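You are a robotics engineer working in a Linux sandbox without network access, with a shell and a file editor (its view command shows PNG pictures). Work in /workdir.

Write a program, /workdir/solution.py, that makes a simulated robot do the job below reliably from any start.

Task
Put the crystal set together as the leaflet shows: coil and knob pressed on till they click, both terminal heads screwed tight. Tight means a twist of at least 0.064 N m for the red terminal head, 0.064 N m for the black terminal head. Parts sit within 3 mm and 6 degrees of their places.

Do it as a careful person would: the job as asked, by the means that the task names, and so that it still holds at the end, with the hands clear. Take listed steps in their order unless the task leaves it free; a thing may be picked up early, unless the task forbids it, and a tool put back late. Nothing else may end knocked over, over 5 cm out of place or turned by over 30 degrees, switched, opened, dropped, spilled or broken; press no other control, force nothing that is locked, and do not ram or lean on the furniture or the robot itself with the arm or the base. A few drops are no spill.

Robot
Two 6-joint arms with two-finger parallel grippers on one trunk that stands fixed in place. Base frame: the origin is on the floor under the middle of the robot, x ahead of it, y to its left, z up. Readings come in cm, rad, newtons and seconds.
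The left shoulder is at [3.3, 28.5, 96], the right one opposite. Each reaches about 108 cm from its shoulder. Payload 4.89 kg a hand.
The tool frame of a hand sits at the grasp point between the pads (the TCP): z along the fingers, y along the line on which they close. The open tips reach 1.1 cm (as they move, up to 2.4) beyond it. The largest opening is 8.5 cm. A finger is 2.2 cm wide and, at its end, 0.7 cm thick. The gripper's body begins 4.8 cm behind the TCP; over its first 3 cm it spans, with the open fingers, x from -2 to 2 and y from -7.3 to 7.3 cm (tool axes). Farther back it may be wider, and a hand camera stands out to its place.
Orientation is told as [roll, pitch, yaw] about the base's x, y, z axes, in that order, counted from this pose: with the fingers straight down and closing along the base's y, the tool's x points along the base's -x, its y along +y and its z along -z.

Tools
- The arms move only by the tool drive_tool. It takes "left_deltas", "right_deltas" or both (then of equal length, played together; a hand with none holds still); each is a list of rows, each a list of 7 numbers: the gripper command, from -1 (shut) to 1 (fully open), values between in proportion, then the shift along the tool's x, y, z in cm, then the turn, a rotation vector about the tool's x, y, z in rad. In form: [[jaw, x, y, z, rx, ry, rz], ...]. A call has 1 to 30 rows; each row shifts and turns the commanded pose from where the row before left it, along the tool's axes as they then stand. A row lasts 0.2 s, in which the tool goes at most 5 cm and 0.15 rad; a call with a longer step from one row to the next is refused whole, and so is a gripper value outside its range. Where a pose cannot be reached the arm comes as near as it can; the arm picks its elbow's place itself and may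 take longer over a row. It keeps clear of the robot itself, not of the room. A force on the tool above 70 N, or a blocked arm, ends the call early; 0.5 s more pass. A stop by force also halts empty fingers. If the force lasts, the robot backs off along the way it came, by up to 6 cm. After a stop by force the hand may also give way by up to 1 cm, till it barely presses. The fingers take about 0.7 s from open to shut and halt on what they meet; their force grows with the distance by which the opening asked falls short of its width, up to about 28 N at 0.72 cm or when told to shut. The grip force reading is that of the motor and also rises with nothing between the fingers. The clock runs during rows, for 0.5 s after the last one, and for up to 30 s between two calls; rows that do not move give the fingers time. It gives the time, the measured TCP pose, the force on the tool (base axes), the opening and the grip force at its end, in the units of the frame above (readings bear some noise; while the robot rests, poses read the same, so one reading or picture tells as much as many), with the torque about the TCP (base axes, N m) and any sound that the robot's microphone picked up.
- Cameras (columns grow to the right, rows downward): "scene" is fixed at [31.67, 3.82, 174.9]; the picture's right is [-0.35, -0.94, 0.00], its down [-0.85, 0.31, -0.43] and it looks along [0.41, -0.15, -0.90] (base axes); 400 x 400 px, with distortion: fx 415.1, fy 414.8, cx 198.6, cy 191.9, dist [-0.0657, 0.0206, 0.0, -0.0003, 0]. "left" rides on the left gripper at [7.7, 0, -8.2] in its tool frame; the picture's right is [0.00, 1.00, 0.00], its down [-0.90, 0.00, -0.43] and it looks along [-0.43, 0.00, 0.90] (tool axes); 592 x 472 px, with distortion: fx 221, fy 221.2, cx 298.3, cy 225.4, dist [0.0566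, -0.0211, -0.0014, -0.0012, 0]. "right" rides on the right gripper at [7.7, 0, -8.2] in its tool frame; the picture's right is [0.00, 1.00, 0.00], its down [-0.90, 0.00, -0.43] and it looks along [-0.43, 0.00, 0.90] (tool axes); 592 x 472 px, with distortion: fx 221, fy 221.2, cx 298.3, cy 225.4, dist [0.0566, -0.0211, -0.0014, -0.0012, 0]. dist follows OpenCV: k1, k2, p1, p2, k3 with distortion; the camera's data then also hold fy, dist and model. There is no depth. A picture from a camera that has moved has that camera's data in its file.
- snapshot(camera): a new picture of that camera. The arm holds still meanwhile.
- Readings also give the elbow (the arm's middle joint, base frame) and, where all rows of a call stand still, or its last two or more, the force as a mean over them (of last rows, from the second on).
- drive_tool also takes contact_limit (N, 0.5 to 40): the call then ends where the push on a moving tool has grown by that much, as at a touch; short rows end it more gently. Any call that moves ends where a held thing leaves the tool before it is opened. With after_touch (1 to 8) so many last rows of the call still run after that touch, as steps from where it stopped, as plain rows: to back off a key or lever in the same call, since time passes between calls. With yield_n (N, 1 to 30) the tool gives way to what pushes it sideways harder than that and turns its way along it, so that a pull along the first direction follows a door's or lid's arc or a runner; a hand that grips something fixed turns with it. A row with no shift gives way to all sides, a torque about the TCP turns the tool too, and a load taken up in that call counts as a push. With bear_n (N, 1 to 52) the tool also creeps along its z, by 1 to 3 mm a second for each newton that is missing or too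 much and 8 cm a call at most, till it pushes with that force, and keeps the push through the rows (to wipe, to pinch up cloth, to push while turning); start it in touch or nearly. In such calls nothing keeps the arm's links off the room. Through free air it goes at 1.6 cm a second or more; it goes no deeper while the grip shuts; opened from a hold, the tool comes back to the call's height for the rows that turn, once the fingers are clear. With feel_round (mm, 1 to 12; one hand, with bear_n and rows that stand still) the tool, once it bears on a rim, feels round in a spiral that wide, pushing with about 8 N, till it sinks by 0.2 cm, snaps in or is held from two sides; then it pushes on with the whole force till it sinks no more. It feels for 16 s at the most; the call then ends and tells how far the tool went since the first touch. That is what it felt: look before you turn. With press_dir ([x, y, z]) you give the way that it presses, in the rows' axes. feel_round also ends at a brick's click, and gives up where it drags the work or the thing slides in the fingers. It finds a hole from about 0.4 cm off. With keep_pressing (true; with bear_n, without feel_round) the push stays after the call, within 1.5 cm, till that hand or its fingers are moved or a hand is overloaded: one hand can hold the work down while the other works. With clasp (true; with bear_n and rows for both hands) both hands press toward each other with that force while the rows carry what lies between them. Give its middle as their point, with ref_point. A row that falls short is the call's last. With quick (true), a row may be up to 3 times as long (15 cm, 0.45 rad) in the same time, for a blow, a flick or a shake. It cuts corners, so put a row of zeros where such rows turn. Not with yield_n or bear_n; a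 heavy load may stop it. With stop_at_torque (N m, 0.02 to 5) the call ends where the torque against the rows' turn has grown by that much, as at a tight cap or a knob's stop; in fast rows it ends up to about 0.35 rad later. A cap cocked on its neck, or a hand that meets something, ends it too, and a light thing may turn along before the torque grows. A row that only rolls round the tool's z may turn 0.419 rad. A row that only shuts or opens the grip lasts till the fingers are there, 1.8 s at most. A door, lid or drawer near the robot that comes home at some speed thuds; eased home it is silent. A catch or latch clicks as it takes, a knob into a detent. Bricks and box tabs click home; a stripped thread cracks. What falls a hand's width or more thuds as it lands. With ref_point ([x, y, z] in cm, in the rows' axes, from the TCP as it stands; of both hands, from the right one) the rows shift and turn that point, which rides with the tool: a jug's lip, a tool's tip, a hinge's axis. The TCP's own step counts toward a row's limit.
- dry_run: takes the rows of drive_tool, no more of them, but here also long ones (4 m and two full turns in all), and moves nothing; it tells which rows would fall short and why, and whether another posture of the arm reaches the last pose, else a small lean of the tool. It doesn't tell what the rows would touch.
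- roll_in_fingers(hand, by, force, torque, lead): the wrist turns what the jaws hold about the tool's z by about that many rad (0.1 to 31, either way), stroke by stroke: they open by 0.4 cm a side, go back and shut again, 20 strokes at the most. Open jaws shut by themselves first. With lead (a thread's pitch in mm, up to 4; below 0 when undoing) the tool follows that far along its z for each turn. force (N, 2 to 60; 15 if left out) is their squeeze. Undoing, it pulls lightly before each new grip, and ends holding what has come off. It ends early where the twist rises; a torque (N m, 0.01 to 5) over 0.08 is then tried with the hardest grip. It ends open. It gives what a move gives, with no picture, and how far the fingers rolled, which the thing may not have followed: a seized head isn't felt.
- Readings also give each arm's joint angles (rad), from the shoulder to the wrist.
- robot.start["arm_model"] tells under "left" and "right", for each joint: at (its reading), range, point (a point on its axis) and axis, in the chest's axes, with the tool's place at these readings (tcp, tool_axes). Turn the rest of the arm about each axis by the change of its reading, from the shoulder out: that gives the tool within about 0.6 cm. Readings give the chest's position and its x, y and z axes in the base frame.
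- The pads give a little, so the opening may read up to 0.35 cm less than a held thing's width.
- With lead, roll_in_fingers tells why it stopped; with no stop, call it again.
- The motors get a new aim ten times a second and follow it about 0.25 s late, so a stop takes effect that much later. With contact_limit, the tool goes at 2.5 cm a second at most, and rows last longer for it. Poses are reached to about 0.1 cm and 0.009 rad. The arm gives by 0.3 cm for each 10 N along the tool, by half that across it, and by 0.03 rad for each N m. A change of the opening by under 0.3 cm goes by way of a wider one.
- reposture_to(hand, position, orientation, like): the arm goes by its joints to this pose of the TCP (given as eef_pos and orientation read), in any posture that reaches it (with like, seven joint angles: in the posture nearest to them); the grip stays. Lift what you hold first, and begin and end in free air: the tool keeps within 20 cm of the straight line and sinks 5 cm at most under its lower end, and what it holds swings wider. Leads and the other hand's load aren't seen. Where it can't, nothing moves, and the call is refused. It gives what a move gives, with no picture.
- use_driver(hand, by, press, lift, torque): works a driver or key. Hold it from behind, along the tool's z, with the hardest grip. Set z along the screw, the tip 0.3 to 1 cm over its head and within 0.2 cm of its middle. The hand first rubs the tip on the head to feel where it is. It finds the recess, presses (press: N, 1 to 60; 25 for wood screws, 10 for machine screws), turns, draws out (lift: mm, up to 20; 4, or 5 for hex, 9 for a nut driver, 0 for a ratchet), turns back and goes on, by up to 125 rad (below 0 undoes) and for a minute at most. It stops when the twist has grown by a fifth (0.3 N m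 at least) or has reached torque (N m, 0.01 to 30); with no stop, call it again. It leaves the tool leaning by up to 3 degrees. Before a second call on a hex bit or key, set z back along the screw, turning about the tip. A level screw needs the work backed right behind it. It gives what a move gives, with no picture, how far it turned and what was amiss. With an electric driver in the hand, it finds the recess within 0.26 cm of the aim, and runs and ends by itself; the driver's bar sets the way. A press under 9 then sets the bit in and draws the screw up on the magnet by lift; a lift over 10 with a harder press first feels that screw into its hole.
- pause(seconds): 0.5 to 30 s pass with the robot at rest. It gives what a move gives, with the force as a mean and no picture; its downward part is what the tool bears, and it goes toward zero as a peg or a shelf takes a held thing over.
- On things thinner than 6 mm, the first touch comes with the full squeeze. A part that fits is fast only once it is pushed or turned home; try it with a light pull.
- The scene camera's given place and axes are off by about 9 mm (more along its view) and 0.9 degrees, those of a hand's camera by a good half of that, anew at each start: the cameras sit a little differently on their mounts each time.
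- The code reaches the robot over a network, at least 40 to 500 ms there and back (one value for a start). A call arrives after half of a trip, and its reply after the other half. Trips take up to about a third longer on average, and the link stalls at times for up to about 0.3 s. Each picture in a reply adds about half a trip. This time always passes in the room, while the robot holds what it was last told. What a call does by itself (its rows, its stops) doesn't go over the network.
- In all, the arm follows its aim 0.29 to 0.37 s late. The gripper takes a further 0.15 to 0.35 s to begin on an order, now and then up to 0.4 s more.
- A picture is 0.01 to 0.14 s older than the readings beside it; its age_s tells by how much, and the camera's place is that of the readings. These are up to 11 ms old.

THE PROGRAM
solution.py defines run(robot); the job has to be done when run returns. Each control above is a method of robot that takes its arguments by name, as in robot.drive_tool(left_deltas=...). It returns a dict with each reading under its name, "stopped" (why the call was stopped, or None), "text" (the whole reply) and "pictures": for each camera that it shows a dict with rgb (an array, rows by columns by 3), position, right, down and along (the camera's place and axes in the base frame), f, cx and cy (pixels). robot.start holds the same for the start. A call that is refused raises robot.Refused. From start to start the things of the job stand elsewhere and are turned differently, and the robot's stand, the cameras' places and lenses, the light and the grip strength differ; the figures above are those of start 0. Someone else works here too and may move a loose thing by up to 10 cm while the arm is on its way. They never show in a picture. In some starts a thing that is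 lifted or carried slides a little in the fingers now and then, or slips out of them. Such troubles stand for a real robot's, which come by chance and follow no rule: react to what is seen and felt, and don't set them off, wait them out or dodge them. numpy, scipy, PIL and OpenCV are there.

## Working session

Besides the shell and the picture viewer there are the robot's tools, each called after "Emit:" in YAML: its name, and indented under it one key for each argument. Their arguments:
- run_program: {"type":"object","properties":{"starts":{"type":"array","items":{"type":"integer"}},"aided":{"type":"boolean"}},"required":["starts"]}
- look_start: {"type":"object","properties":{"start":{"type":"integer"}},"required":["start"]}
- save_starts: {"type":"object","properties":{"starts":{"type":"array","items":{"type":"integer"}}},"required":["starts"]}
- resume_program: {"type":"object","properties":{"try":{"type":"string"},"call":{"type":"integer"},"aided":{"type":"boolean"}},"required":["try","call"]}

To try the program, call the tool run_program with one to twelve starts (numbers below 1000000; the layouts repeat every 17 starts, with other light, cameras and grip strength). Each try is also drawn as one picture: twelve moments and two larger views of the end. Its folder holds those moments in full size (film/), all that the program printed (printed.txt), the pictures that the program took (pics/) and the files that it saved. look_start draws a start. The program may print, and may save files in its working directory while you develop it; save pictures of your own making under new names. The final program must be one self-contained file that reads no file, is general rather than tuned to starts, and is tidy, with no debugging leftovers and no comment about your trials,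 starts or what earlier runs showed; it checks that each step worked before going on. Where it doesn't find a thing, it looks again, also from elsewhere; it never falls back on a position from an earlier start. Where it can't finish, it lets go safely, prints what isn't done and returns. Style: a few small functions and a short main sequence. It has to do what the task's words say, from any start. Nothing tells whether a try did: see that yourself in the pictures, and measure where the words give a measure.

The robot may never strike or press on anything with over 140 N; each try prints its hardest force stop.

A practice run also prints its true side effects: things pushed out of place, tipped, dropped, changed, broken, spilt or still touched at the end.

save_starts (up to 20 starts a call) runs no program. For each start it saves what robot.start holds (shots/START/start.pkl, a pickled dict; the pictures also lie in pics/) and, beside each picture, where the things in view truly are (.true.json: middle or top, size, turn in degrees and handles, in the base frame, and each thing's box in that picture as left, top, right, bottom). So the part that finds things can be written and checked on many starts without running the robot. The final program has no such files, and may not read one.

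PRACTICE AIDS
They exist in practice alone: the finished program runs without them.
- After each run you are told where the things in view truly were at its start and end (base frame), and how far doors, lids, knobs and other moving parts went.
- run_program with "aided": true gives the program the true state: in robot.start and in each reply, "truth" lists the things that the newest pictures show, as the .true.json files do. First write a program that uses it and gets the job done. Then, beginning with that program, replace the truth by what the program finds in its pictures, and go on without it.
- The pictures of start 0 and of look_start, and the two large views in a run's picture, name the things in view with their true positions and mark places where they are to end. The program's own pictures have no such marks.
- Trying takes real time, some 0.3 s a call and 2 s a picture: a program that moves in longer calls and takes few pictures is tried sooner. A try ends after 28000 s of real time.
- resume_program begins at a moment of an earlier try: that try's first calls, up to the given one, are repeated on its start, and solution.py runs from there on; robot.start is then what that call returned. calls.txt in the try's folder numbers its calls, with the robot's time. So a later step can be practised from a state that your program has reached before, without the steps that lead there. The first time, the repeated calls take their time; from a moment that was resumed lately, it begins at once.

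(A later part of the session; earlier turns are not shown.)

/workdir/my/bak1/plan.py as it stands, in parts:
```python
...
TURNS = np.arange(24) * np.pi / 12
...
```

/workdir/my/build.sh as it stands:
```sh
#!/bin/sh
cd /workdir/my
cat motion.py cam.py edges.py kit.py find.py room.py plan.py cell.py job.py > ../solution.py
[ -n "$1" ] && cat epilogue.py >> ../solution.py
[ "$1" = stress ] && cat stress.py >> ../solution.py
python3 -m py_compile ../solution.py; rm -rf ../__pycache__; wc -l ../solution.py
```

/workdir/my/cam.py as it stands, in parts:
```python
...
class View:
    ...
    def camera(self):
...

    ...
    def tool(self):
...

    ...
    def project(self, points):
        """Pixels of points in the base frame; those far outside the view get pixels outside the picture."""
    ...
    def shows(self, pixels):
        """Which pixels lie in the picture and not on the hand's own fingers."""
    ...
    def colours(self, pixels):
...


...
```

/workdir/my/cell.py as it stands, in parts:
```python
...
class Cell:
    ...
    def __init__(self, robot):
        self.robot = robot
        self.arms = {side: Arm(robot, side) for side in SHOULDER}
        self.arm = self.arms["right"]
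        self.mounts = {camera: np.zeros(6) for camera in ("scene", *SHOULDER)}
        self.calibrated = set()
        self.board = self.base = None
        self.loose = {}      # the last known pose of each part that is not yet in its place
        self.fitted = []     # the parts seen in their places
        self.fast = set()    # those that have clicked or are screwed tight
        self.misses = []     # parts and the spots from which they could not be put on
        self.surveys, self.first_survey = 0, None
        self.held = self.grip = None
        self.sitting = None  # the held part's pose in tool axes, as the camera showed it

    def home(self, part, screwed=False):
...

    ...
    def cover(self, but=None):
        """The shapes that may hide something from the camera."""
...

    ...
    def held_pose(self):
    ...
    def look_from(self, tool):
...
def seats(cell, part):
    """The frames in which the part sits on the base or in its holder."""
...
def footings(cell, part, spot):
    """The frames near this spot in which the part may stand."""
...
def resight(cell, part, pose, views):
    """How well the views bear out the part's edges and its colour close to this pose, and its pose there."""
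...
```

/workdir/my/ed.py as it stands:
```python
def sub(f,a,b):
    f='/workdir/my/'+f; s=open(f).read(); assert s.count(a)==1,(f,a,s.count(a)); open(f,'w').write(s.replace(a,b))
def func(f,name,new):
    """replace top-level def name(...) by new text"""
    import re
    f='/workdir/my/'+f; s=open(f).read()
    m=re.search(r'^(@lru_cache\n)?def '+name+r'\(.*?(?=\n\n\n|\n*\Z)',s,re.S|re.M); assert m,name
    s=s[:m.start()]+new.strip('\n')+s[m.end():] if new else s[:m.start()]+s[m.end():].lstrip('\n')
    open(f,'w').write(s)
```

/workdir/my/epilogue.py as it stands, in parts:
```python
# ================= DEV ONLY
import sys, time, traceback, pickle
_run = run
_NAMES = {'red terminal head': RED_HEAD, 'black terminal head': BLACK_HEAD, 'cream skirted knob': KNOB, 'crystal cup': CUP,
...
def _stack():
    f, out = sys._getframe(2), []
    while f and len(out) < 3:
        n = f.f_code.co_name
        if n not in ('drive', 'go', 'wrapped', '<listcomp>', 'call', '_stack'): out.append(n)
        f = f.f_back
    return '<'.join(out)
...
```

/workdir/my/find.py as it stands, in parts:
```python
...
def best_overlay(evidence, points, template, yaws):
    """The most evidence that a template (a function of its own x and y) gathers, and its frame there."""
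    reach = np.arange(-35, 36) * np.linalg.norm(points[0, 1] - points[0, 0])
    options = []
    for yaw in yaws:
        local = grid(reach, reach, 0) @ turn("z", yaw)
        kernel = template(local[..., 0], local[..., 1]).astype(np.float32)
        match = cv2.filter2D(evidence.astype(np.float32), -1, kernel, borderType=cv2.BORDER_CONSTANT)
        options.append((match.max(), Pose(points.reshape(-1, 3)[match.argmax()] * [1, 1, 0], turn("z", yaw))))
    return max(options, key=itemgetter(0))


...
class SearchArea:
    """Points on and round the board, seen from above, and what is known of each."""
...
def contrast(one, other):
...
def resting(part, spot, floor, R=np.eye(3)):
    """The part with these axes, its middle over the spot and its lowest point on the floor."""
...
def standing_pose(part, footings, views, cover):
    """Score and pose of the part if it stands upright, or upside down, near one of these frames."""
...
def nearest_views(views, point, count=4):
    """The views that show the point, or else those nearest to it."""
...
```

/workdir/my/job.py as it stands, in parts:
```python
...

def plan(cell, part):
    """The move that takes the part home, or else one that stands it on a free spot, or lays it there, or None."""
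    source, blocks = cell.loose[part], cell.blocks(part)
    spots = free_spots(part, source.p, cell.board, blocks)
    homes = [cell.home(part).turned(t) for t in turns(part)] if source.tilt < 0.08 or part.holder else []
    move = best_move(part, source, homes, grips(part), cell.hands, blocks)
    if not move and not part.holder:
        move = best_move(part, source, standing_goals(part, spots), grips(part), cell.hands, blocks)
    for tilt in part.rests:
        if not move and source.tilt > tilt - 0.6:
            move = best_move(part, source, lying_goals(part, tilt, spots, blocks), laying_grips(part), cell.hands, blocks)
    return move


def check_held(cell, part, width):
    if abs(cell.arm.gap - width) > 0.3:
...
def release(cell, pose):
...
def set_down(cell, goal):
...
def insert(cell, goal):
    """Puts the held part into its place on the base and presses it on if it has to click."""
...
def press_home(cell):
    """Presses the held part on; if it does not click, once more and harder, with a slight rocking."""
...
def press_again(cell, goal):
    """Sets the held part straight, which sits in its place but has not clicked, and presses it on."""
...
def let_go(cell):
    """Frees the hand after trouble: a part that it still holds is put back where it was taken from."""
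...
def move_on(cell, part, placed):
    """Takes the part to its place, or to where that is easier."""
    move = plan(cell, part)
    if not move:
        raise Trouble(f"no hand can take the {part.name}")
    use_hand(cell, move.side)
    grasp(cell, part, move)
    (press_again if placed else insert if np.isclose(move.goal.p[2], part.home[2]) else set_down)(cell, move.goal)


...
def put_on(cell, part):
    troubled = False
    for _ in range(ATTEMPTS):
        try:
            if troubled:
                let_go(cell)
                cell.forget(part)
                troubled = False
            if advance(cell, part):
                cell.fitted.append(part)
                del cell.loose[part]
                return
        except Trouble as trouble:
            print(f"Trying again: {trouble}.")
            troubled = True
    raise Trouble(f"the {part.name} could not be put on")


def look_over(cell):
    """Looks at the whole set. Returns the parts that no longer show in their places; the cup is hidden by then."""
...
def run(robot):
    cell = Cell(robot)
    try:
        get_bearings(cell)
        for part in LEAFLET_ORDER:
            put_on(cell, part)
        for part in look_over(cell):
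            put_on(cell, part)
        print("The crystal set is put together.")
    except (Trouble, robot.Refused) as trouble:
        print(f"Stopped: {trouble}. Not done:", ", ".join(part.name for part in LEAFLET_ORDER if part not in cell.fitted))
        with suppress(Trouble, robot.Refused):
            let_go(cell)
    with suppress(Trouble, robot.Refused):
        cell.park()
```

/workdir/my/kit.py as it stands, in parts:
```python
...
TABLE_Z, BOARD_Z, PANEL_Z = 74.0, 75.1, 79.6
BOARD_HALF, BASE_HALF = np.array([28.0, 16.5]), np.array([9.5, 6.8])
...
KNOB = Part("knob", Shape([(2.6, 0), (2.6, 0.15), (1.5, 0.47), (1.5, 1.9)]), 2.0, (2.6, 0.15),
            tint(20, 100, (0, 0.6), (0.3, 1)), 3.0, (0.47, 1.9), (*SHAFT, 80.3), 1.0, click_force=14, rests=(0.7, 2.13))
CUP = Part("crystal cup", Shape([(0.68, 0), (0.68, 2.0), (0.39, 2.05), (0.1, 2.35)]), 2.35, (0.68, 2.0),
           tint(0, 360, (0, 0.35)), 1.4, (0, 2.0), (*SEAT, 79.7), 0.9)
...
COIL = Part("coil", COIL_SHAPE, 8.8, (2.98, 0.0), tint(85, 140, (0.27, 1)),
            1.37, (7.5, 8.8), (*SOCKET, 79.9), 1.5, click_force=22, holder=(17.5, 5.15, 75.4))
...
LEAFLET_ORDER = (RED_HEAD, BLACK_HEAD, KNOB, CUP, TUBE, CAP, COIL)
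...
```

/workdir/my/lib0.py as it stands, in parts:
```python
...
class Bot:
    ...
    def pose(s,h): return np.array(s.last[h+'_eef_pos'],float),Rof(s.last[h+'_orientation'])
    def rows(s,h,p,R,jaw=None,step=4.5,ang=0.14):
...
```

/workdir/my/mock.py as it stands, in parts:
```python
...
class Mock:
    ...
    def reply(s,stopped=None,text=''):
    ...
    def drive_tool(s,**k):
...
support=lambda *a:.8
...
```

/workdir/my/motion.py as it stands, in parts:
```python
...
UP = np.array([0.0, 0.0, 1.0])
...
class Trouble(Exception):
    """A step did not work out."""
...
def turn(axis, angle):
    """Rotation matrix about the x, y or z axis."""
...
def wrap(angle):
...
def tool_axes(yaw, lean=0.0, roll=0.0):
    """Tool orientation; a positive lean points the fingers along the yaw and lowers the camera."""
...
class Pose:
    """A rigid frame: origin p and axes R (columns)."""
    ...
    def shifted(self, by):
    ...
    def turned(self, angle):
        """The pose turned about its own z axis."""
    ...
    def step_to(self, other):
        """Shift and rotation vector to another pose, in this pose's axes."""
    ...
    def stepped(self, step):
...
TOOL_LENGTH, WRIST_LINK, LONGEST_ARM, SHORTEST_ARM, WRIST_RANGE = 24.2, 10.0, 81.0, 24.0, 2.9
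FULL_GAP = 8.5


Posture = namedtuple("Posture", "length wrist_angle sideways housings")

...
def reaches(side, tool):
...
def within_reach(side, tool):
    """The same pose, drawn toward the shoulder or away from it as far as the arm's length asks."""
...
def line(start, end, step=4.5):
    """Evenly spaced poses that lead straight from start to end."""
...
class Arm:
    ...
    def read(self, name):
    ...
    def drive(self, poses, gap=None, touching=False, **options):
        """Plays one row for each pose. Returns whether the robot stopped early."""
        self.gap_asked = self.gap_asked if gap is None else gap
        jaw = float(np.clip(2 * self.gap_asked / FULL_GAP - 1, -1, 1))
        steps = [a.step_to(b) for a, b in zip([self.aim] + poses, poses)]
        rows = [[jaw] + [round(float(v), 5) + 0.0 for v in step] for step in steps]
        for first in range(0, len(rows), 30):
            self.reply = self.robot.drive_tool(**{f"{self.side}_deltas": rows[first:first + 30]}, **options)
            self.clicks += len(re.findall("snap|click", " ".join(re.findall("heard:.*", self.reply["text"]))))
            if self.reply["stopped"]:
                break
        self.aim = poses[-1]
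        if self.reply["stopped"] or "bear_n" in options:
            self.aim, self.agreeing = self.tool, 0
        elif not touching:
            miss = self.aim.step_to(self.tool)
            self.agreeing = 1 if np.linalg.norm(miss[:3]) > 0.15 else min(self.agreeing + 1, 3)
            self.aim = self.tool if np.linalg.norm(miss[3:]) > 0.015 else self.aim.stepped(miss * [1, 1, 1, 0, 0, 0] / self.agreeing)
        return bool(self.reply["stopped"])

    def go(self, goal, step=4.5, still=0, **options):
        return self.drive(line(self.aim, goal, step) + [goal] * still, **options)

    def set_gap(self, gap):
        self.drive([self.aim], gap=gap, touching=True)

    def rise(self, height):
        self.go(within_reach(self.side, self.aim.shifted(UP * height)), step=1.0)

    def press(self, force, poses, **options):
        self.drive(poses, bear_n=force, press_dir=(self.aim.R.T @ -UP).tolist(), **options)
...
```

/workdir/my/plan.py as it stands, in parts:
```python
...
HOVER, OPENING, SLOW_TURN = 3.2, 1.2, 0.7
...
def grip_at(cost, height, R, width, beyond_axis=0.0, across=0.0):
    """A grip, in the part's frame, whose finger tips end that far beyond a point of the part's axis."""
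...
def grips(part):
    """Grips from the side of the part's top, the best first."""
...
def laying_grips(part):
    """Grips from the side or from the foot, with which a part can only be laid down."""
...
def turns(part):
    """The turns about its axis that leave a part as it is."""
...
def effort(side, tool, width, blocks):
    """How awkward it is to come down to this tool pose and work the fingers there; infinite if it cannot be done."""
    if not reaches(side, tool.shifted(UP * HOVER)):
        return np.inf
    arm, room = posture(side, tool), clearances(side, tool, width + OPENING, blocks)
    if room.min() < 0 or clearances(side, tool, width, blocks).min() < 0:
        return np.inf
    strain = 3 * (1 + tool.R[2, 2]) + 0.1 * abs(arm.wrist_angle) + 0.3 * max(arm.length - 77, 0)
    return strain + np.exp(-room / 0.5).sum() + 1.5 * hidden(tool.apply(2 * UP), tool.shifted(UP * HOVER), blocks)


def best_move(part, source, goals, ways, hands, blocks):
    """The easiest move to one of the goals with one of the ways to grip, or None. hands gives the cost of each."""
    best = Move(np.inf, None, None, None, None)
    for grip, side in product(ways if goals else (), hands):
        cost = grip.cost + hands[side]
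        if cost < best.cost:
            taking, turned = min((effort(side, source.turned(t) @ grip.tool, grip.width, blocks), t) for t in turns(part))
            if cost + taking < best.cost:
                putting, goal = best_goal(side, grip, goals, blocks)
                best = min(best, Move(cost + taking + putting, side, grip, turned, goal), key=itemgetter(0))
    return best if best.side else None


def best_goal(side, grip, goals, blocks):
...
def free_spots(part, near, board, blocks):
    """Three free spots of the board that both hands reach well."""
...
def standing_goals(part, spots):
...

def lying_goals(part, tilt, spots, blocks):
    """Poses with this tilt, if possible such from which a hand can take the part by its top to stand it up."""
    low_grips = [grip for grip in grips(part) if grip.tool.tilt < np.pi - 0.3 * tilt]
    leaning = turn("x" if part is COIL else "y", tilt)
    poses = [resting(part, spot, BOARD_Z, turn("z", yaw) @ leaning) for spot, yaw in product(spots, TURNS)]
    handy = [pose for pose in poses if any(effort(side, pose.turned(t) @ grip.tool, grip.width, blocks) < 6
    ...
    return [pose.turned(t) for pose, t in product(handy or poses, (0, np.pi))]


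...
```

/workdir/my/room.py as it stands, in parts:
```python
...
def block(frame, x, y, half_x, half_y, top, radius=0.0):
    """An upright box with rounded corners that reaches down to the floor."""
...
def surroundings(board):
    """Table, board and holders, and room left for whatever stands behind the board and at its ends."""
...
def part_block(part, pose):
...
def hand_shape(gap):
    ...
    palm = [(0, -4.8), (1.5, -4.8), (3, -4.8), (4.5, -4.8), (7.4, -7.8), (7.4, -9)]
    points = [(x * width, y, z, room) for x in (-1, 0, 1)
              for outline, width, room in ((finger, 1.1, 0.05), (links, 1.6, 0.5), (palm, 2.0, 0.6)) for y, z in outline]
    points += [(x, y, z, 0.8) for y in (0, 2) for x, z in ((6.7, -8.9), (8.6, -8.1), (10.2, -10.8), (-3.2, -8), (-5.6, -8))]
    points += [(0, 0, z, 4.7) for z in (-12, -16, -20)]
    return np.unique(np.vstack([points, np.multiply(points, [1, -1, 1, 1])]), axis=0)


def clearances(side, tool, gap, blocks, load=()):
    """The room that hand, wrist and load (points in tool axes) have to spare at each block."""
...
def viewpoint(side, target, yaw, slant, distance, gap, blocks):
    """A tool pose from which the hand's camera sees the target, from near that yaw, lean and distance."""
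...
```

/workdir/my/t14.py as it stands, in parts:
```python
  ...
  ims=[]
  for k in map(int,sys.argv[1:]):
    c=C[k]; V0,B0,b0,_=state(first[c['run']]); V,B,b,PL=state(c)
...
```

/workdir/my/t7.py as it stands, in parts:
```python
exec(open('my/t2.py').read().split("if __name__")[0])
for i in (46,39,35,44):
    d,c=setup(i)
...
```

```bash
cd /workdir; python3 - <<'EOF'
exec(open('/workdir/my/ed.py').read())
func('plan.py','lying_goals','''
def lying_goals(part, tilt, spots, onward, hands, blocks):
    """Poses with this tilt; if there are any, only those from which a hand can take the part on to an onward goal."""
    leaning = turn("x" if part is COIL else "y", tilt)
    poses = [resting(part, spot, BOARD_Z, turn("z", yaw) @ leaning) for spot, yaw in product(spots, TURNS)]
    if part is not KNOB:    # the knob settles on its skirt by itself
        ways = [(side, grip) for side, grip in product(hands, grips(part))
                if grip.tool.tilt < np.pi - 0.35 * tilt and best_goal(side, grip, onward, blocks)[0] < 6]
        poses = [pose for pose in poses if any(effort(side, pose.turned(t) @ grip.tool, grip.width, blocks) < 6
                                               for (side, grip), t in product(ways, (0, np.pi)))] or poses
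    return [pose.turned(t) for pose, t in product(poses, (0, np.pi))]
''')
func('job.py','plan','''
def plan(cell, part):
    """The move that takes the part home, or else one that stands it on a free spot, or lays it there, or None."""
    source, hands, blocks = cell.loose[part], cell.hands, cell.blocks(part)
    spots = free_spots(part, source.p, cell.board, blocks)
    homes = [cell.home(part).turned(t) for t in turns(part)]
    upright = homes if part.holder else standing_goals(part, spots)
    move = source.tilt < 0.08 and best_move(part, source, homes, grips(part), hands, blocks)
    move = move or best_move(part, source, upright, grips(part), hands, blocks)
    for tilt in part.rests:
        if not move and source.tilt > tilt - 0.6:
            goals = lying_goals(part, tilt, spots, upright, hands, blocks)
            move = best_move(part, source, goals, laying_grips(part), hands, blocks)
    return move
''')
sub('plan.py','product(ways if goals else (), hands)','product(ways, hands)')
s=open('/workdir/my/t7.py').read().replace("(46,39,35,44)","map(int,sys.argv[1:])"); open('/workdir/my/t7.py','w').write('import sys\n'+s)
EOF
export OMP_NUM_THREADS=1 OPENBLAS_NUM_THREADS=1; timeout 560 python3 my/t7.py 44 34 > /tmp/a.txt & timeout 560 python3 my/t7.py 39 41; wait; cat /tmp/a.txt
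```

```text
39 red terminal head ['r10Ll12Sl6H', 'r10Sl6H', 'r3Ll11Sl6H', 'r3Ll11Sl6H', 'r3Ll11Sl6H'] 17s
39 crystal cup ['r8Ll9Sr6H', 'r8Sr6H', 'r3Ll9Sr6H', 'r4Ll9Sr6H', 'r4Ll9Sr6H'] 36s
39 glass tube ['r4Sr2H', 'l6Sr2H', 'r4Sr2H', 'r4Sr2H'] 14s
39 whisker cap ['r4Lr4Lr4H', 'r4H', 'r4H', 'r4H', 'r4H', 'r6H', 'l8H', 'r3Lr4H', 'r7H', 'r4Lr4H', 'r4Lr4H', 'r4Lr4H', 'r4Lr4H'] 15s
39 coil ['r3Lr10H', 'r3Lr10H', 'r3Lr10H', 'r4Lr10H'] 10s
39 knob ['r3Lr4Ll4H', 'r4Ll4H', 'l6Ll4H', 'r4Ll4H', 'r4Ll4H'] 7s
41 red terminal head ['r10Ll12Sr4H', 'r10Sr4H', 'r3Ll13Sr4H', 'r3Ll13Sr4H', 'r12Sr4H'] 11s
41 crystal cup ['r8Lr8Sr5H', 'r7Sr5H', 'r3Ll12Sr5H', 'r9Sr5H', 'r8Sr5H'] 23s
41 glass tube ['r4Sr2H', 'l5Sr2H', 'r7Sr2H', 'r4Sr2H'] 12s
41 whisker cap ['r4Lr4Lr4H', 'r4H', 'l5H', 'r4H', 'r4H', 'r6H', 'l8H', 'r3Ll5H', 'r6H', 'r4Ll5H', 'l5Lr4H', 'r4Ll5H', 'r4Lr4H'] 14s
41 coil ['r3Ll10H', 'r3Ll10H', 'r3Ll10H', 'l10H'] 3s
41 knob ['r3Lr4Lr4H', 'r4Lr4H', 'l5Lr4H', 'r4Lr4H', 'r4Lr4H'] 7s
44 red terminal head ['r10Lr11Sr4H', 'r11Sr3H', 'r3Lr10Sr3H', 'r10Sr3H', 'r3Lr10Sr3H'] 7s
44 crystal cup ['r8Lr8Sr5H', 'r8Sr4H', 'r3Lr10Sr5H', 'r8Sr4H', 'r4Lr10Sr5H'] 16s
44 glass tube ['r4Sr2H', 'r6Sr1H', 'r4Sr2H', 'r3Lr5Sr2H'] 13s
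44 whisker cap ['r4Lr4Lr4H', 'r4H', 'r4H', 'r4H', 'r7H', 'r6H', 'r7H', 'r6H', 'r3Lr4H', 'r4Lr4H', 'r4Lr4H', 'r4Lr4H', 'r5Lr4H'] 13s
44 coil ['r3Lr10H', 'r3Lr9H', 'r3Lr10H', 'r3Lr10H'] 8s
44 knob ['r3Lr2Lr2Lr2Lr2L', 'r4Lr3H', 'r4Lr3H', 'r4Lr3H', 'r2Lr2Lr2Lr2Lr2L'] 13s
34 red terminal head ['r10Lr10Sr3H', 'r10Sr3H', 'r3Lr11Sr3H', 'r10Sr3H', 'r11Sr3H'] 10s
34 crystal cup ['r8Lr9Sr4H', 'r7Sr4H', 'r3Lr8Sr4H', 'r7Sr4H', 'r8Sr4H'] 29s
34 glass tube ['r4Sr1H', 'r7Sr1H', 'r5Sr1H', 'r4Sr1H'] 13s
34 whisker cap ['r4Lr4Lr4H', 'r4H', 'r4H', 'r4H', 'r4H', 'r6H', 'r3Lr4H', 'r6H', 'r6H', 'r4Lr4H', 'r4Lr4H', 'r4Lr4H', 'r4Lr4H'] 16s
34 coil ['r3Ll12H', 'r3Ll12H', 'r3Ll12H', 'l10H'] 6s
34 knob ['r3Lr4Lr3H', 'r4Lr3H', 'r4Lr3H', 'r4Lr3H', 'r4Lr3H'] 7s
```

```bash
cd /workdir; python3 - <<'EOF'
exec(open('/workdir/my/ed.py').read())
func('plan.py','lying_goals','''
def lying_goals(part, tilt, spots, onward, ways, hands, blocks):
    """Poses with this tilt; if there are any, only those from which one of the ways to grip leads to an onward goal."""
    leaning = turn("x" if part is COIL else "y", tilt)
    poses = [resting(part, spot, BOARD_Z, turn("z", yaw) @ leaning) for spot, yaw in product(spots, TURNS)]
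    usable = [(side, grip) for side, grip in product(hands, ways)
              if any(effort(side, goal @ grip.tool, grip.width, blocks) < 6 for goal in onward)]
    handy = [pose for pose in poses if any(effort(side, pose.turned(t) @ grip.tool, grip.width, blocks) < 6
                                           for (side, grip), t in product(usable, (0, np.pi)))]
    return [pose.turned(t) for pose, t in product(handy or poses, (0, np.pi))]
''')
func('job.py','plan','''
def plan(cell, part):
    """The move that takes the part home, or else one that stands it on a free spot, or lays it there, or None."""
    source, hands, blocks = cell.loose[part], cell.hands, cell.blocks(part)
    spots = free_spots(part, source.p, cell.board, blocks)
    goals, ways = [cell.home(part).turned(t) for t in turns(part)], grips(part)
    move = (source.tilt < 0.08 or part.holder) and best_move(part, source, goals, ways, hands, blocks)
    if not move and not part.holder:
        goals = standing_goals(part, spots)
        move = best_move(part, source, goals, ways, hands, blocks)
    for tilt in part.rests:
        if not move and source.tilt > tilt - 0.6:
            goals, ways = lying_goals(part, tilt, spots, goals, ways, hands, blocks), laying_grips(part)
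            move = best_move(part, source, goals, ways, hands, blocks)
    return move
''')
sub('plan.py','''    if not reaches(side, tool.shifted(UP * HOVER)):
''','''    if tool.tilt < 1.8 or not reaches(side, tool.shifted(UP * HOVER)):
''')
EOF
export OMP_NUM_THREADS=1 OPENBLAS_NUM_THREADS=1; timeout 560 python3 my/t7.py 44 34 > /tmp/a.txt & timeout 560 python3 my/t7.py 39 46; wait; cat /tmp/a.txt
```

```text
39 red terminal head ['r10Ll12Sl6H', 'r10Sl6H', 'r3Ll11Sl6H', 'r3Ll11Sl6H', 'r3Ll11Sl6H'] 13s
39 crystal cup ['r8Ll9Sr6H', 'r8Sr6H', 'r3Ll9Sr6H', 'r4Ll9Sr6H', 'r4Ll9Sr6H'] 25s
39 glass tube ['r4Sr2H', 'l6Sr2H', 'r4Sr2H', 'r4Sr2H'] 13s
39 whisker cap ['r4Lr4Lr4H', 'r4H', 'r4H', 'r4H', 'r4H', 'r6H', 'l8H', 'r3Lr4H', 'r7H', 'r4Lr4H', 'r4Lr4H', 'r4Lr4H', 'r4Lr4H'] 12s
39 coil ['r3Lr10H', 'r3Lr10H', 'r3Lr10H', 'r4Lr10H'] 9s
39 knob ['r3Lr4Ll4H', 'r4Ll4H', 'l6Ll4H', 'r4Ll4H', 'r4Ll4H'] 7s
46 red terminal head ['r9Lr10Sr3H', 'r10Sr3H', 'r3Lr11Sr3H', 'r3Lr11Sr3H', 'r10Sr3H'] 8s
46 crystal cup ['r8Lr9Sr4H', 'r7Sr4H', 'r3Lr10Sr4H', 'r4Lr10Sr4H', 'r7Sr4H'] 23s
46 glass tube ['r4Sr1H', 'l6Sr1H', 'r6Sr1H', 'r4Sr1H'] 10s
46 whisker cap ['r4Lr4Lr4H', 'r4H', 'r4H', 'r4H', 'r4H', 'r6H', 'r9H', 'r3Lr4H', 'r6H', 'r4Lr4H', 'r4Lr4H', 'r4Lr4H', 'r4Lr4H'] 10s
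46 coil ['r7H', 'l11H', 'r3Lr10H', 'r7H'] 3s
46 knob ['r3Lr4Lr3H', 'r4Lr3H', 'r4Lr3H', 'r4Lr3H', 'r4Lr3H'] 5s
44 red terminal head ['r10Lr11Sr4H', 'r11Sr3H', 'r3Lr10Sr3H', 'r10Sr3H', 'r3Lr10Sr3H'] 4s
44 crystal cup ['r8Lr8Sr5H', 'r8Sr4H', 'r3Lr10Sr5H', 'r8Sr4H', 'r4Lr10Sr5H'] 11s
44 glass tube ['r4Sr2H', 'r6Sr1H', 'r4Sr2H', 'r3Lr5Sr2H'] 8s
44 whisker cap ['r4Lr4Lr4H', 'r4H', 'r4H', 'r4H', 'r7H', 'r6H', 'r7H', 'r6H', 'r3Lr4H', 'r4Lr4H', 'r4Lr4H', 'r4Lr4H', 'r5Lr4H'] 6s
44 coil ['r3Lr10H', 'r3Lr9H', 'r3Lr10H', 'r3Lr10H'] 5s
44 knob ['r3Lr4Lr3H', 'r4Lr3H', 'r4Lr3H', 'r4Lr3H', 'r2Lr4Lr3H'] 4s
34 red terminal head ['r10Lr10Sr3H', 'r10Sr3H', 'r3Lr11Sr3H', 'r10Sr3H', 'r11Sr3H'] 7s
34 crystal cup ['r8Lr9Sr4H', 'r7Sr4H', 'r3Lr8Sr4H', 'r7Sr4H', 'r8Sr4H'] 22s
34 glass tube ['r4Sr1H', 'r7Sr1H', 'r5Sr1H', 'r4Sr1H'] 12s
34 whisker cap ['r4Lr4Lr4H', 'r4H', 'r4H', 'r4H', 'r4H', 'r6H', 'r3Lr4H', 'r6H', 'r6H', 'r4Lr4H', 'r4Lr4H', 'r4Lr4H', 'r4Lr4H'] 10s
34 coil ['r3Ll12H', 'r3Ll12H', 'r3Ll12H', 'l10H'] 6s
34 knob ['r3Lr4Lr3H', 'r4Lr3H', 'r4Lr3H', 'r4Lr3H', 'r4Lr3H'] 6s
```

```bash
cd /workdir; my/build.sh; python3 -m pyflakes solution.py 2>&1 | head; awk 'length>124{print FILENAME": "FNR": "length}' my/{motion,cam,edges,kit,find,room,plan,cell,job}.py | wc -l;  awk 'length>124{print FILENAME": "FNR": "$0}' my/{motion,cam,edges,kit,find,room,plan,cell,job}.py; python3 - <<'EOF'
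import re,collections
s=open('/workdir/solution.py').read()
names=re.findall(r'^\s*(?:def|class) (\w+)',s,re.M)+re.findall(r'\b([A-Z][A-Z_]{2,})\b',s)
c=collections.Counter(re.findall(r'\w+',s))
print(sorted({n for n in names if c[n]==1}))
EOF
cat my/mock.py | head -50
```

```text
1476 ../solution.py
python3.13: No module named pyflakes
10
my/motion.py: 191:             self.aim = self.tool if np.linalg.norm(miss[3:]) > 0.015 else self.aim.stepped(miss * [1, 1, 1, 0, 0, 0] / self.agreeing)
my/edges.py: 72:     pixels, ahead, *nudged = view.project(points + 0.01 * np.array([0 * points, directions, *(0 * points + np.eye(3)[:, None])]))
my/find.py: 133:         chosen = [*peaks[np.argsort(-heat.flat[peaks])][:7], *(np.linalg.norm(flat - seat.p, axis=1).argmin() for seat in seats)]
my/find.py: 195:     """Score and pose of the coil: its ring is the space that the views agree to be green; the plug is tried all round it."""
my/find.py: 211:         return [resting(part, centre, floor, turn("z", yaw) @ turn("x", tilt)) for floor, tilt, yaw in product(floors, tilts, yaws)]
my/find.py: 237:     return sorted(views, key=lambda view: (not view.shows(view.project(point)), np.linalg.norm(view.camera.p - point)))[:count]
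my/plan.py: 51:     crosswise = [grip_at(2.0, np.mean(part.band), tool_axes(0, lean), part.width, deep) for lean in (np.pi / 2, 1.2, -1.2, 1.9)]
my/cell.py: 44:             return surroundings(self.board) + [block(self.board, 0, 0, *BOARD_HALF, 82.0), part_block(COIL, self.board @ Pose(COIL.holder))]
my/cell.py: 216:         score, pose = standing_pose(part, footings(cell, part, spot), nearest_views(views, spot + UP * BOARD_Z), cell.cover())
my/job.py: 79:     """Lowers the held part till it bears; if it stops on the rim of a hole, it feels round. Returns how far it is left too high."""
['BORDER_CONSTANT', 'INTER_LINEAR', 'TCP', '__matmul__', 'run']
import sys,os; sys.path.insert(0,'/workdir/my'); import data
os.makedirs('/tmp/mock',exist_ok=True); os.chdir('/tmp/mock')
exec(open('/workdir/solution.py').read())
i=int(sys.argv[1]); d=data.loadc(i,View,Pose); T=d['truth']
pic=dict(d['log'][1]['pic']); pic['rgb']=d['log'][1]['rgb']; del pic['png']
class Mock:
    class Refused(Exception): pass
    def __init__(s):
        s.p={'left':Pose([52,18,109],tool_axes(0)),'right':Pose([62,-21,103],tool_axes(0))}; s.g={'left':8.5,'right':8.5}; s.t=0; s.tq=0; s.roll=0
        s.start=dict(s.reply(),pictures={'scene':pic})
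    def reply(s,stopped=None,text=''):
        r=dict(time_s=s.t,stopped=stopped,text=text)
        for h,p in s.p.items():
            y,l,ro=tool_angles(p.R); r.update({h+'_eef_pos':p.p.tolist(),h+'_orientation':[ro,-l,y],h+'_force':[0,0,0],h+'_wrist_torque':[0,0,s.tq],h+'_finger_gap':s.g[h],h+'_grasp_force':0})
        return r
    def snapshot(s,camera): return dict(pictures={camera:pic})
    def drive_tool(s,**k):
        h=[a[:-7] for a in k if 'deltas' in a][0]; rows=np.array(k[h+'_deltas']); assert 0<len(rows)<=30; st=None
        for r in rows:
            assert np.linalg.norm(r[1:4])<=5 and (np.linalg.norm(r[4:])<=.15 or (not r[1:6].any() and abs(r[6])<.419)),r
            s.p[h]=s.p[h].stepped(r[1:]); s.t+=.2
            assert posture(h,s.p[h]).length<81.5 and abs(posture(h,s.p[h]).wrist_angle)<3.0,posture(h,s.p[h])
            if "stop_at_torque" in k:
                s.roll+=np.linalg.norm(r[4:])
                if s.roll>38: st='torque'; s.tq=.2; s.roll=0; break
        s.t+=.8
        g=(rows[-1,0]+1)*4.25
        s.g[h]=max(g,s.w) if g<s.g[h] else g
        return s.reply(st,'heard: snap' if k.get('bear_n',0)>10 else '')
    w=0
M=Mock()
def fake_survey(c):
    c.board=d['board']; c.base=d['base']['right']
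    for n,p in _NAMES.items():
        t=T[n]
        if p not in c.fitted: c.loose[p]=resting(p,np.array(t['centre']),t['foot_top_z'][0],turn('z',math.radians(t['yaw']))@turn('x',math.radians(t['tilt'])))
survey=fake_survey
find_board=lambda v:d['board']
fit=lambda sh,pose,*a,**k:pose
support=lambda *a:.8
colour_share=lambda *a:1
fit_base=lambda b,v,*a:(.8,b,v[0].mount)
def standing_pose(part,*a): return .8,_S['cell'].loose[part]
_p=grasp
def grasp(c,part,m): M.w=m.grip.width; _p(c,part,m)
run(M)
```

```bash
cd /workdir; awk 'length>120 && length<=124{print FILENAME": "FNR": "$0}' my/{motion,cam,edges,kit,find,room,plan,cell,job}.py
```

```text
my/motion.py: 151:     poses = [within_reach(side, Pose(start.p + (end.p - start.p) * s, tool_axes(*(first + change * s)))) for s in shares]
my/find.py: 71:     """For each cell of a picture from above: how much of a circle round it is an edge, less what straight edges explain."""
my/find.py: 110:         """How plainly each point shows something, best in the part's colour, that the same views did not show earlier."""
my/find.py: 118:             others = then.colours(earlier_pixels), cv2.blur(picture, (101, 1)), cv2.medianBlur(picture.astype(np.uint8), 61)
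my/find.py: 180:         return sorted(((support(part.shape, pose, views, cover), pose) for pose in fits), key=itemgetter(0), reverse=True)
my/find.py: 208:     """The best fit from all the ways in which the part may lean or lie: first round the spot, then round what was found."""
my/room.py: 53:               for outline, width, room in ((finger, 1.1, 0.05), (links, 1.6, 0.5), (palm, 2.0, 0.6)) for y, z in outline]
my/room.py: 54:     points += [(x, y, z, 0.8) for y in (0, 2) for x, z in ((6.7, -8.9), (8.6, -8.1), (10.2, -10.8), (-3.2, -8), (-5.6, -8))]
my/plan.py: 29:     """Grips on the two faces of the coil's top or across its ring; one that lies flat is taken with the pads' corners."""
my/plan.py: 79:             taking, turned = min((effort(side, source.turned(t) @ grip.tool, grip.width, blocks), t) for t in turns(part))
my/plan.py: 121:         free = [reaches(side, tool) and clearances(side, tool, grip.width + OPENING, blocks).min() > 0.4 for tool in tools]
my/cell.py: 90:         return self.look_from(viewpoint(self.arm.side, target, yaw, slant, distance, self.arm.gap_asked, self.blocks(but)))
my/cell.py: 171:     """Views of the whole board: those of the first survey once more, to see what has changed, and some from other sides."""
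my/cell.py: 215:     for merit, spot in SearchArea(cell.board, cell.base).spots(part, views, cell.first_survey, taken, seats(cell, part)):
my/job.py: 60:     guesses = [Pose(UP * drop, turn("y", swings * drop * swing)) for drop, swing in product((0, 0.4, 0.8), (0, -0.2, 0.2))]
my/job.py: 257:     doubtful = [part for part in cell.fitted if part is not CUP and resight(cell, part, cell.home(part), views)[0] < 0.3]
my/job.py: 274:         print(f"Stopped: {trouble}. Not done:", ", ".join(part.name for part in LEAFLET_ORDER if part not in cell.fitted))
```

```bash
cd /workdir; python3 - <<'EOF'
exec(open('/workdir/my/ed.py').read())
# motion
sub('motion.py','''    poses = [within_reach(side, Pose(start.p + (end.p - start.p) * s, tool_axes(*(first + change * s)))) for s in shares]
''','''    poses = [within_reach(side, Pose(start.p + (end.p - start.p) * share, tool_axes(*(first + change * share))))
             for share in shares]
''')
sub('motion.py','''        rows = [[jaw] + [round(float(v), 5) + 0.0 for v in step] for step in steps]
        for first in range(0, len(rows), 30):
            self.reply = self.robot.drive_tool(**{f"{self.side}_deltas": rows[first:first + 30]}, **options)
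            self.clicks += len(re.findall("snap|click", " ".join(re.findall("heard:.*", self.reply["text"]))))
            if self.reply["stopped"]:
                break
        self.aim = poses[-1]
        if self.reply["stopped"] or "bear_n" in options:
            self.aim, self.agreeing = self.tool, 0
        elif not touching:
            miss = self.aim.step_to(self.tool)
            self.agreeing = 1 if np.linalg.norm(miss[:3]) > 0.15 else min(self.agreeing + 1, 3)
            self.aim = self.tool if np.linalg.norm(miss[3:]) > 0.015 else self.aim.stepped(miss * [1, 1, 1, 0, 0, 0] / self.agreeing)
        return bool(self.reply["stopped"])
''','''        rows = [[jaw] + [round(float(v), 5) + 0.0 for v in step] for step in steps]
        stopped = any(self.play(rows[first:first + 30], options) for first in range(0, len(rows), 30))
        self.aim = poses[-1]
        if stopped or "bear_n" in options:
            self.aim, self.agreeing = self.tool, 0
        elif not touching:
            self.correct_aim()
        return stopped

    def play(self, rows, options):
        try:
            self.reply = self.robot.drive_tool(**{f"{self.side}_deltas": rows}, **options)
        except self.robot.Refused as refusal:
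            self.aim = self.tool
            raise Trouble(f"a move was refused ({refusal})") from None
        self.clicks += len(re.findall("snap|click", " ".join(re.findall("heard:.*", self.reply["text"]))))
        return bool(self.reply["stopped"])

    def correct_aim(self):
        """In free air the readings tell the commanded pose; those that agree with it are averaged."""
        miss = self.aim.step_to(self.tool)
        self.agreeing = 1 if np.linalg.norm(miss[:3]) > 0.15 else min(self.agreeing + 1, 3)
        turned_away = np.linalg.norm(miss[3:]) > 0.015
        self.aim = self.tool if turned_away else self.aim.stepped(miss * [1, 1, 1, 0, 0, 0] / self.agreeing)
''')
sub('motion.py','''FULL_GAP = 8.5


Posture''','''FULL_GAP = 8.5

Posture''')
# edges
sub('edges.py','''    pixels, ahead, *nudged = view.project(points + 0.01 * np.array([0 * points, directions, *(0 * points + np.eye(3)[:, None])]))
''','''    nudges = np.array([0 * points, directions, *(0 * points + np.eye(3)[:, None])])
    pixels, ahead, *nudged = view.project(points + 0.01 * nudges)
''')
# find
sub('find.py','''"""For each cell of a picture from above: how much of a circle round it is an edge, less what straight edges explain."""''',
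'''"""For each cell of a plan view: how much of a circle round it is an edge, less what straight edges explain."""''')
sub('find.py','''"""How plainly each point shows something, best in the part's colour, that the same views did not show earlier."""''',
'''"""How plainly each point shows something, best in the part's colour, that the earlier survey did not."""''')
sub('find.py','''            others = then.colours(earlier_pixels), cv2.blur(picture, (101, 1)), cv2.medianBlur(picture.astype(np.uint8), 61)
            change = np.min([contrast(picture, other.astype(np.float32)) for other in others], 0)
''','''            backgrounds = cv2.blur(picture, (101, 1)), cv2.medianBlur(picture.astype(np.uint8), 61).astype(np.float32)
            change = np.min([contrast(picture, other) for other in (then.colours(earlier_pixels), *backgrounds)], 0)
''')
sub('find.py','''        chosen = [*peaks[np.argsort(-heat.flat[peaks])][:7], *(np.linalg.norm(flat - seat.p, axis=1).argmin() for seat in seats)]
        return [(heat.flat[i], flat[i]) for i in chosen]
''','''        at_seats = [np.linalg.norm(flat - seat.p, axis=1).argmin() for seat in seats]
        return [(heat.flat[i], flat[i]) for i in [*peaks[np.argsort(-heat.flat[peaks])][:7], *at_seats]]
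''')
sub('find.py','''        return sorted(((support(part.shape, pose, views, cover), pose) for pose in fits), key=itemgetter(0), reverse=True)
''','''        scored = [(support(part.shape, pose, views, cover), pose) for pose in fits]
        return sorted(scored, key=itemgetter(0), reverse=True)
''')
sub('find.py','''"""Score and pose of the coil: its ring is the space that the views agree to be green; the plug is tried all round it."""''',
'''"""Score and pose of the coil: its ring is the space that all views show green; the plug is tried all round it."""''')
sub('find.py','''"""The best fit from all the ways in which the part may lean or lie: first round the spot, then round what was found."""''',
'''"""The best fit from all the ways in which the part may lean or lie, round the spot and then round the find."""''')
sub('find.py','''        return [resting(part, centre, floor, turn("z", yaw) @ turn("x", tilt)) for floor, tilt, yaw in product(floors, tilts, yaws)]
''','''        return [resting(part, centre, floor, turn("z", yaw) @ turn("x", tilt))
                for floor, tilt, yaw in product(floors, tilts, yaws)]
''')
sub('find.py','''    return sorted(views, key=lambda view: (not view.shows(view.project(point)), np.linalg.norm(view.camera.p - point)))[:count]
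''','''    by_distance = sorted(views, key=lambda view: np.linalg.norm(view.camera.p - point))
    return sorted(by_distance, key=lambda view: not view.shows(view.project(point)))[:count]
''')
# room
sub('room.py','''    points = [(x * width, y, z, room) for x in (-1, 0, 1)
              for outline, width, room in ((finger, 1.1, 0.05), (links, 1.6, 0.5), (palm, 2.0, 0.6)) for y, z in outline]
    points += [(x, y, z, 0.8) for y in (0, 2) for x, z in ((6.7, -8.9), (8.6, -8.1), (10.2, -10.8), (-3.2, -8), (-5.6, -8))]
''','''    camera_and_motor = [(6.7, -8.9), (8.6, -8.1), (10.2, -10.8), (-3.2, -8), (-5.6, -8)]
    outlines = (finger, 1.1, 0.05), (links, 1.6, 0.5), (palm, 2.0, 0.6)
    points = [(x * width, y, z, room) for outline, width, room in outlines for y, z in outline for x in (-1, 0, 1)]
    points += [(x, y, z, 0.8) for x, z in camera_and_motor for y in (0, 2)]
''')
# plan
sub('plan.py','''"""Grips on the two faces of the coil's top or across its ring; one that lies flat is taken with the pads' corners."""''',
'''"""Grips on the faces of the coil's top or across its ring; one that lies flat is taken with the pads' corners."""''')
sub('plan.py','''    crosswise = [grip_at(2.0, np.mean(part.band), tool_axes(0, lean), part.width, deep) for lean in (np.pi / 2, 1.2, -1.2, 1.9)]
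    lengthwise = [grip_at(5.0, part.height / 2, tool_axes(0, np.pi / 2) @ turn("z", quarter), part.height, deep, across)
''','''    crosswise = [grip_at(2.0, np.mean(part.band), tool_axes(0, lean), part.width, deep)
                 for lean in (np.pi / 2, 1.2, -1.2, 1.9)]
    lengthwise = [grip_at(5.0, part.height / 2, tool_axes(0, np.pi / 2) @ turn("z", quarter), part.height, deep, across)
''')
sub('plan.py','''            taking, turned = min((effort(side, source.turned(t) @ grip.tool, grip.width, blocks), t) for t in turns(part))
''','''            taking, turned = min((effort(side, source.turned(angle) @ grip.tool, grip.width, blocks), angle)
                                 for angle in turns(part))
''')
sub('plan.py','''        free = [reaches(side, tool) and clearances(side, tool, grip.width + OPENING, blocks).min() > 0.4 for tool in tools]
''','''        free = [reaches(side, tool) and clearances(side, tool, grip.width + OPENING, blocks).min() > 0.4
                for tool in tools]
''')
# cell
sub('cell.py','''            return surroundings(self.board) + [block(self.board, 0, 0, *BOARD_HALF, 82.0), part_block(COIL, self.board @ Pose(COIL.holder))]
''','''            coil = part_block(COIL, self.board @ Pose(COIL.holder))
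            return surroundings(self.board) + [block(self.board, 0, 0, *BOARD_HALF, 82.0), coil]
''')
sub('cell.py','''        return self.look_from(viewpoint(self.arm.side, target, yaw, slant, distance, self.arm.gap_asked, self.blocks(but)))
''','''        arm = self.arm
        return self.look_from(viewpoint(arm.side, target, yaw, slant, distance, arm.gap_asked, self.blocks(but)))
''')
sub('cell.py','''"""Views of the whole board: those of the first survey once more, to see what has changed, and some from other sides."""''',
'''"""Views of the whole board: the first survey's once more, to see what has changed, and some from other sides."""''')
sub('cell.py','''    options = []
    for merit, spot in SearchArea(cell.board, cell.base).spots(part, views, cell.first_survey, taken, seats(cell, part)):
        score, pose = standing_pose(part, footings(cell, part, spot), nearest_views(views, spot + UP * BOARD_Z), cell.cover())
''','''    area, options = SearchArea(cell.board, cell.base), []
    for merit, spot in area.spots(part, views, cell.first_survey, taken, seats(cell, part)):
        close_views = nearest_views(views, spot + UP * BOARD_Z)
        score, pose = standing_pose(part, footings(cell, part, spot), close_views, cell.cover())
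''')
# job
sub('job.py','''    guesses = [Pose(UP * drop, turn("y", swings * drop * swing)) for drop, swing in product((0, 0.4, 0.8), (0, -0.2, 0.2))]
''','''    guesses = [Pose(UP * drop, turn("y", swings * drop * swing)) for drop in (0, 0.4, 0.8) for swing in (0, -0.2, 0.2)]
''')
sub('job.py','''"""Lowers the held part till it bears; if it stops on the rim of a hole, it feels round. Returns how far it is left too high."""''',
'''"""Lowers the held part till it bears, feeling round if it stops on a rim. Returns how far it is left too high."""''')
sub('job.py','''    (press_again if placed else insert if np.isclose(move.goal.p[2], part.home[2]) else set_down)(cell, move.goal)
''','''    if placed:
        press_again(cell, move.goal)
    elif np.isclose(move.goal.p[2], part.home[2]):
        insert(cell, move.goal)
    else:
        set_down(cell, move.goal)
''')
sub('job.py','''    doubtful = [part for part in cell.fitted if part is not CUP and resight(cell, part, cell.home(part), views)[0] < 0.3]
''','''    doubtful = [part for part in cell.fitted
                if part is not CUP and resight(cell, part, cell.home(part), views)[0] < 0.3]
''')
sub('job.py','''    except (Trouble, robot.Refused) as trouble:
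        print(f"Stopped: {trouble}. Not done:", ", ".join(part.name for part in LEAFLET_ORDER if part not in cell.fitted))
        with suppress(Trouble, robot.Refused):
            let_go(cell)
    with suppress(Trouble, robot.Refused):
''','''    except Trouble as trouble:
        missing = [part.name for part in LEAFLET_ORDER if part not in cell.fitted]
        print(f"Stopped: {trouble}. Not done: {', '.join(missing) or 'the last check'}.")
        with suppress(Trouble):
            let_go(cell)
    with suppress(Trouble):
''')
sub('epilogue.py',"('drive', 'go', 'wrapped', '<listcomp>', 'call', '_stack')","('drive', 'go', 'wrapped', '<listcomp>', '<genexpr>', 'play', 'call', '_stack', 'snapshot', 'look_from')")
EOF
awk 'length>120{print FILENAME": "FNR": "$0}' my/{motion,cam,edges,kit,find,room,plan,cell,job}.py; my/build.sh dev; sed -i 's/^_p=grasp/upturned=lambda *a:False\n_p=grasp/' my/mock.py; python3 my/mock.py 46 & python3 my/mock.py 44; wait
```

```text
1591 ../solution.py
The crystal set is put together.
time 496.3999999999895 calls 298 cpu 14
The crystal set is put together.
time 531.9999999999922 calls 317 cpu 23
```

```bash
cd /workdir; python3 - <<'EOF'
exec(open('/workdir/my/ed.py').read())
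func('job.py','press_again','''
def press_again(cell):
    """Sets the held part straight, which sits in its place but has not clicked, and presses it on."""
    arm, homes = cell.arm, [cell.home(cell.held).turned(angle) for angle in turns(cell.held)]
    goal = min(homes, key=lambda home: abs(wrap(home.yaw - cell.held_pose.yaw)))
    tool, arm.clicks = goal @ cell.grip.tool, 0
    arm.press(4, line(arm.aim, Pose([*tool.p[:2], arm.aim.p[2]], tool.R), step=0.1))
    press_home(cell)
    release(cell, goal)
''')
sub('job.py','press_again(cell, move.goal)','press_again(cell)')
EOF
my/build.sh dev; python3 my/mock.py 39; my/build.sh
```

```text
1592 ../solution.py
The crystal set is put together.
time 707.8000000000136 calls 407 cpu 22
1505 ../solution.py
```

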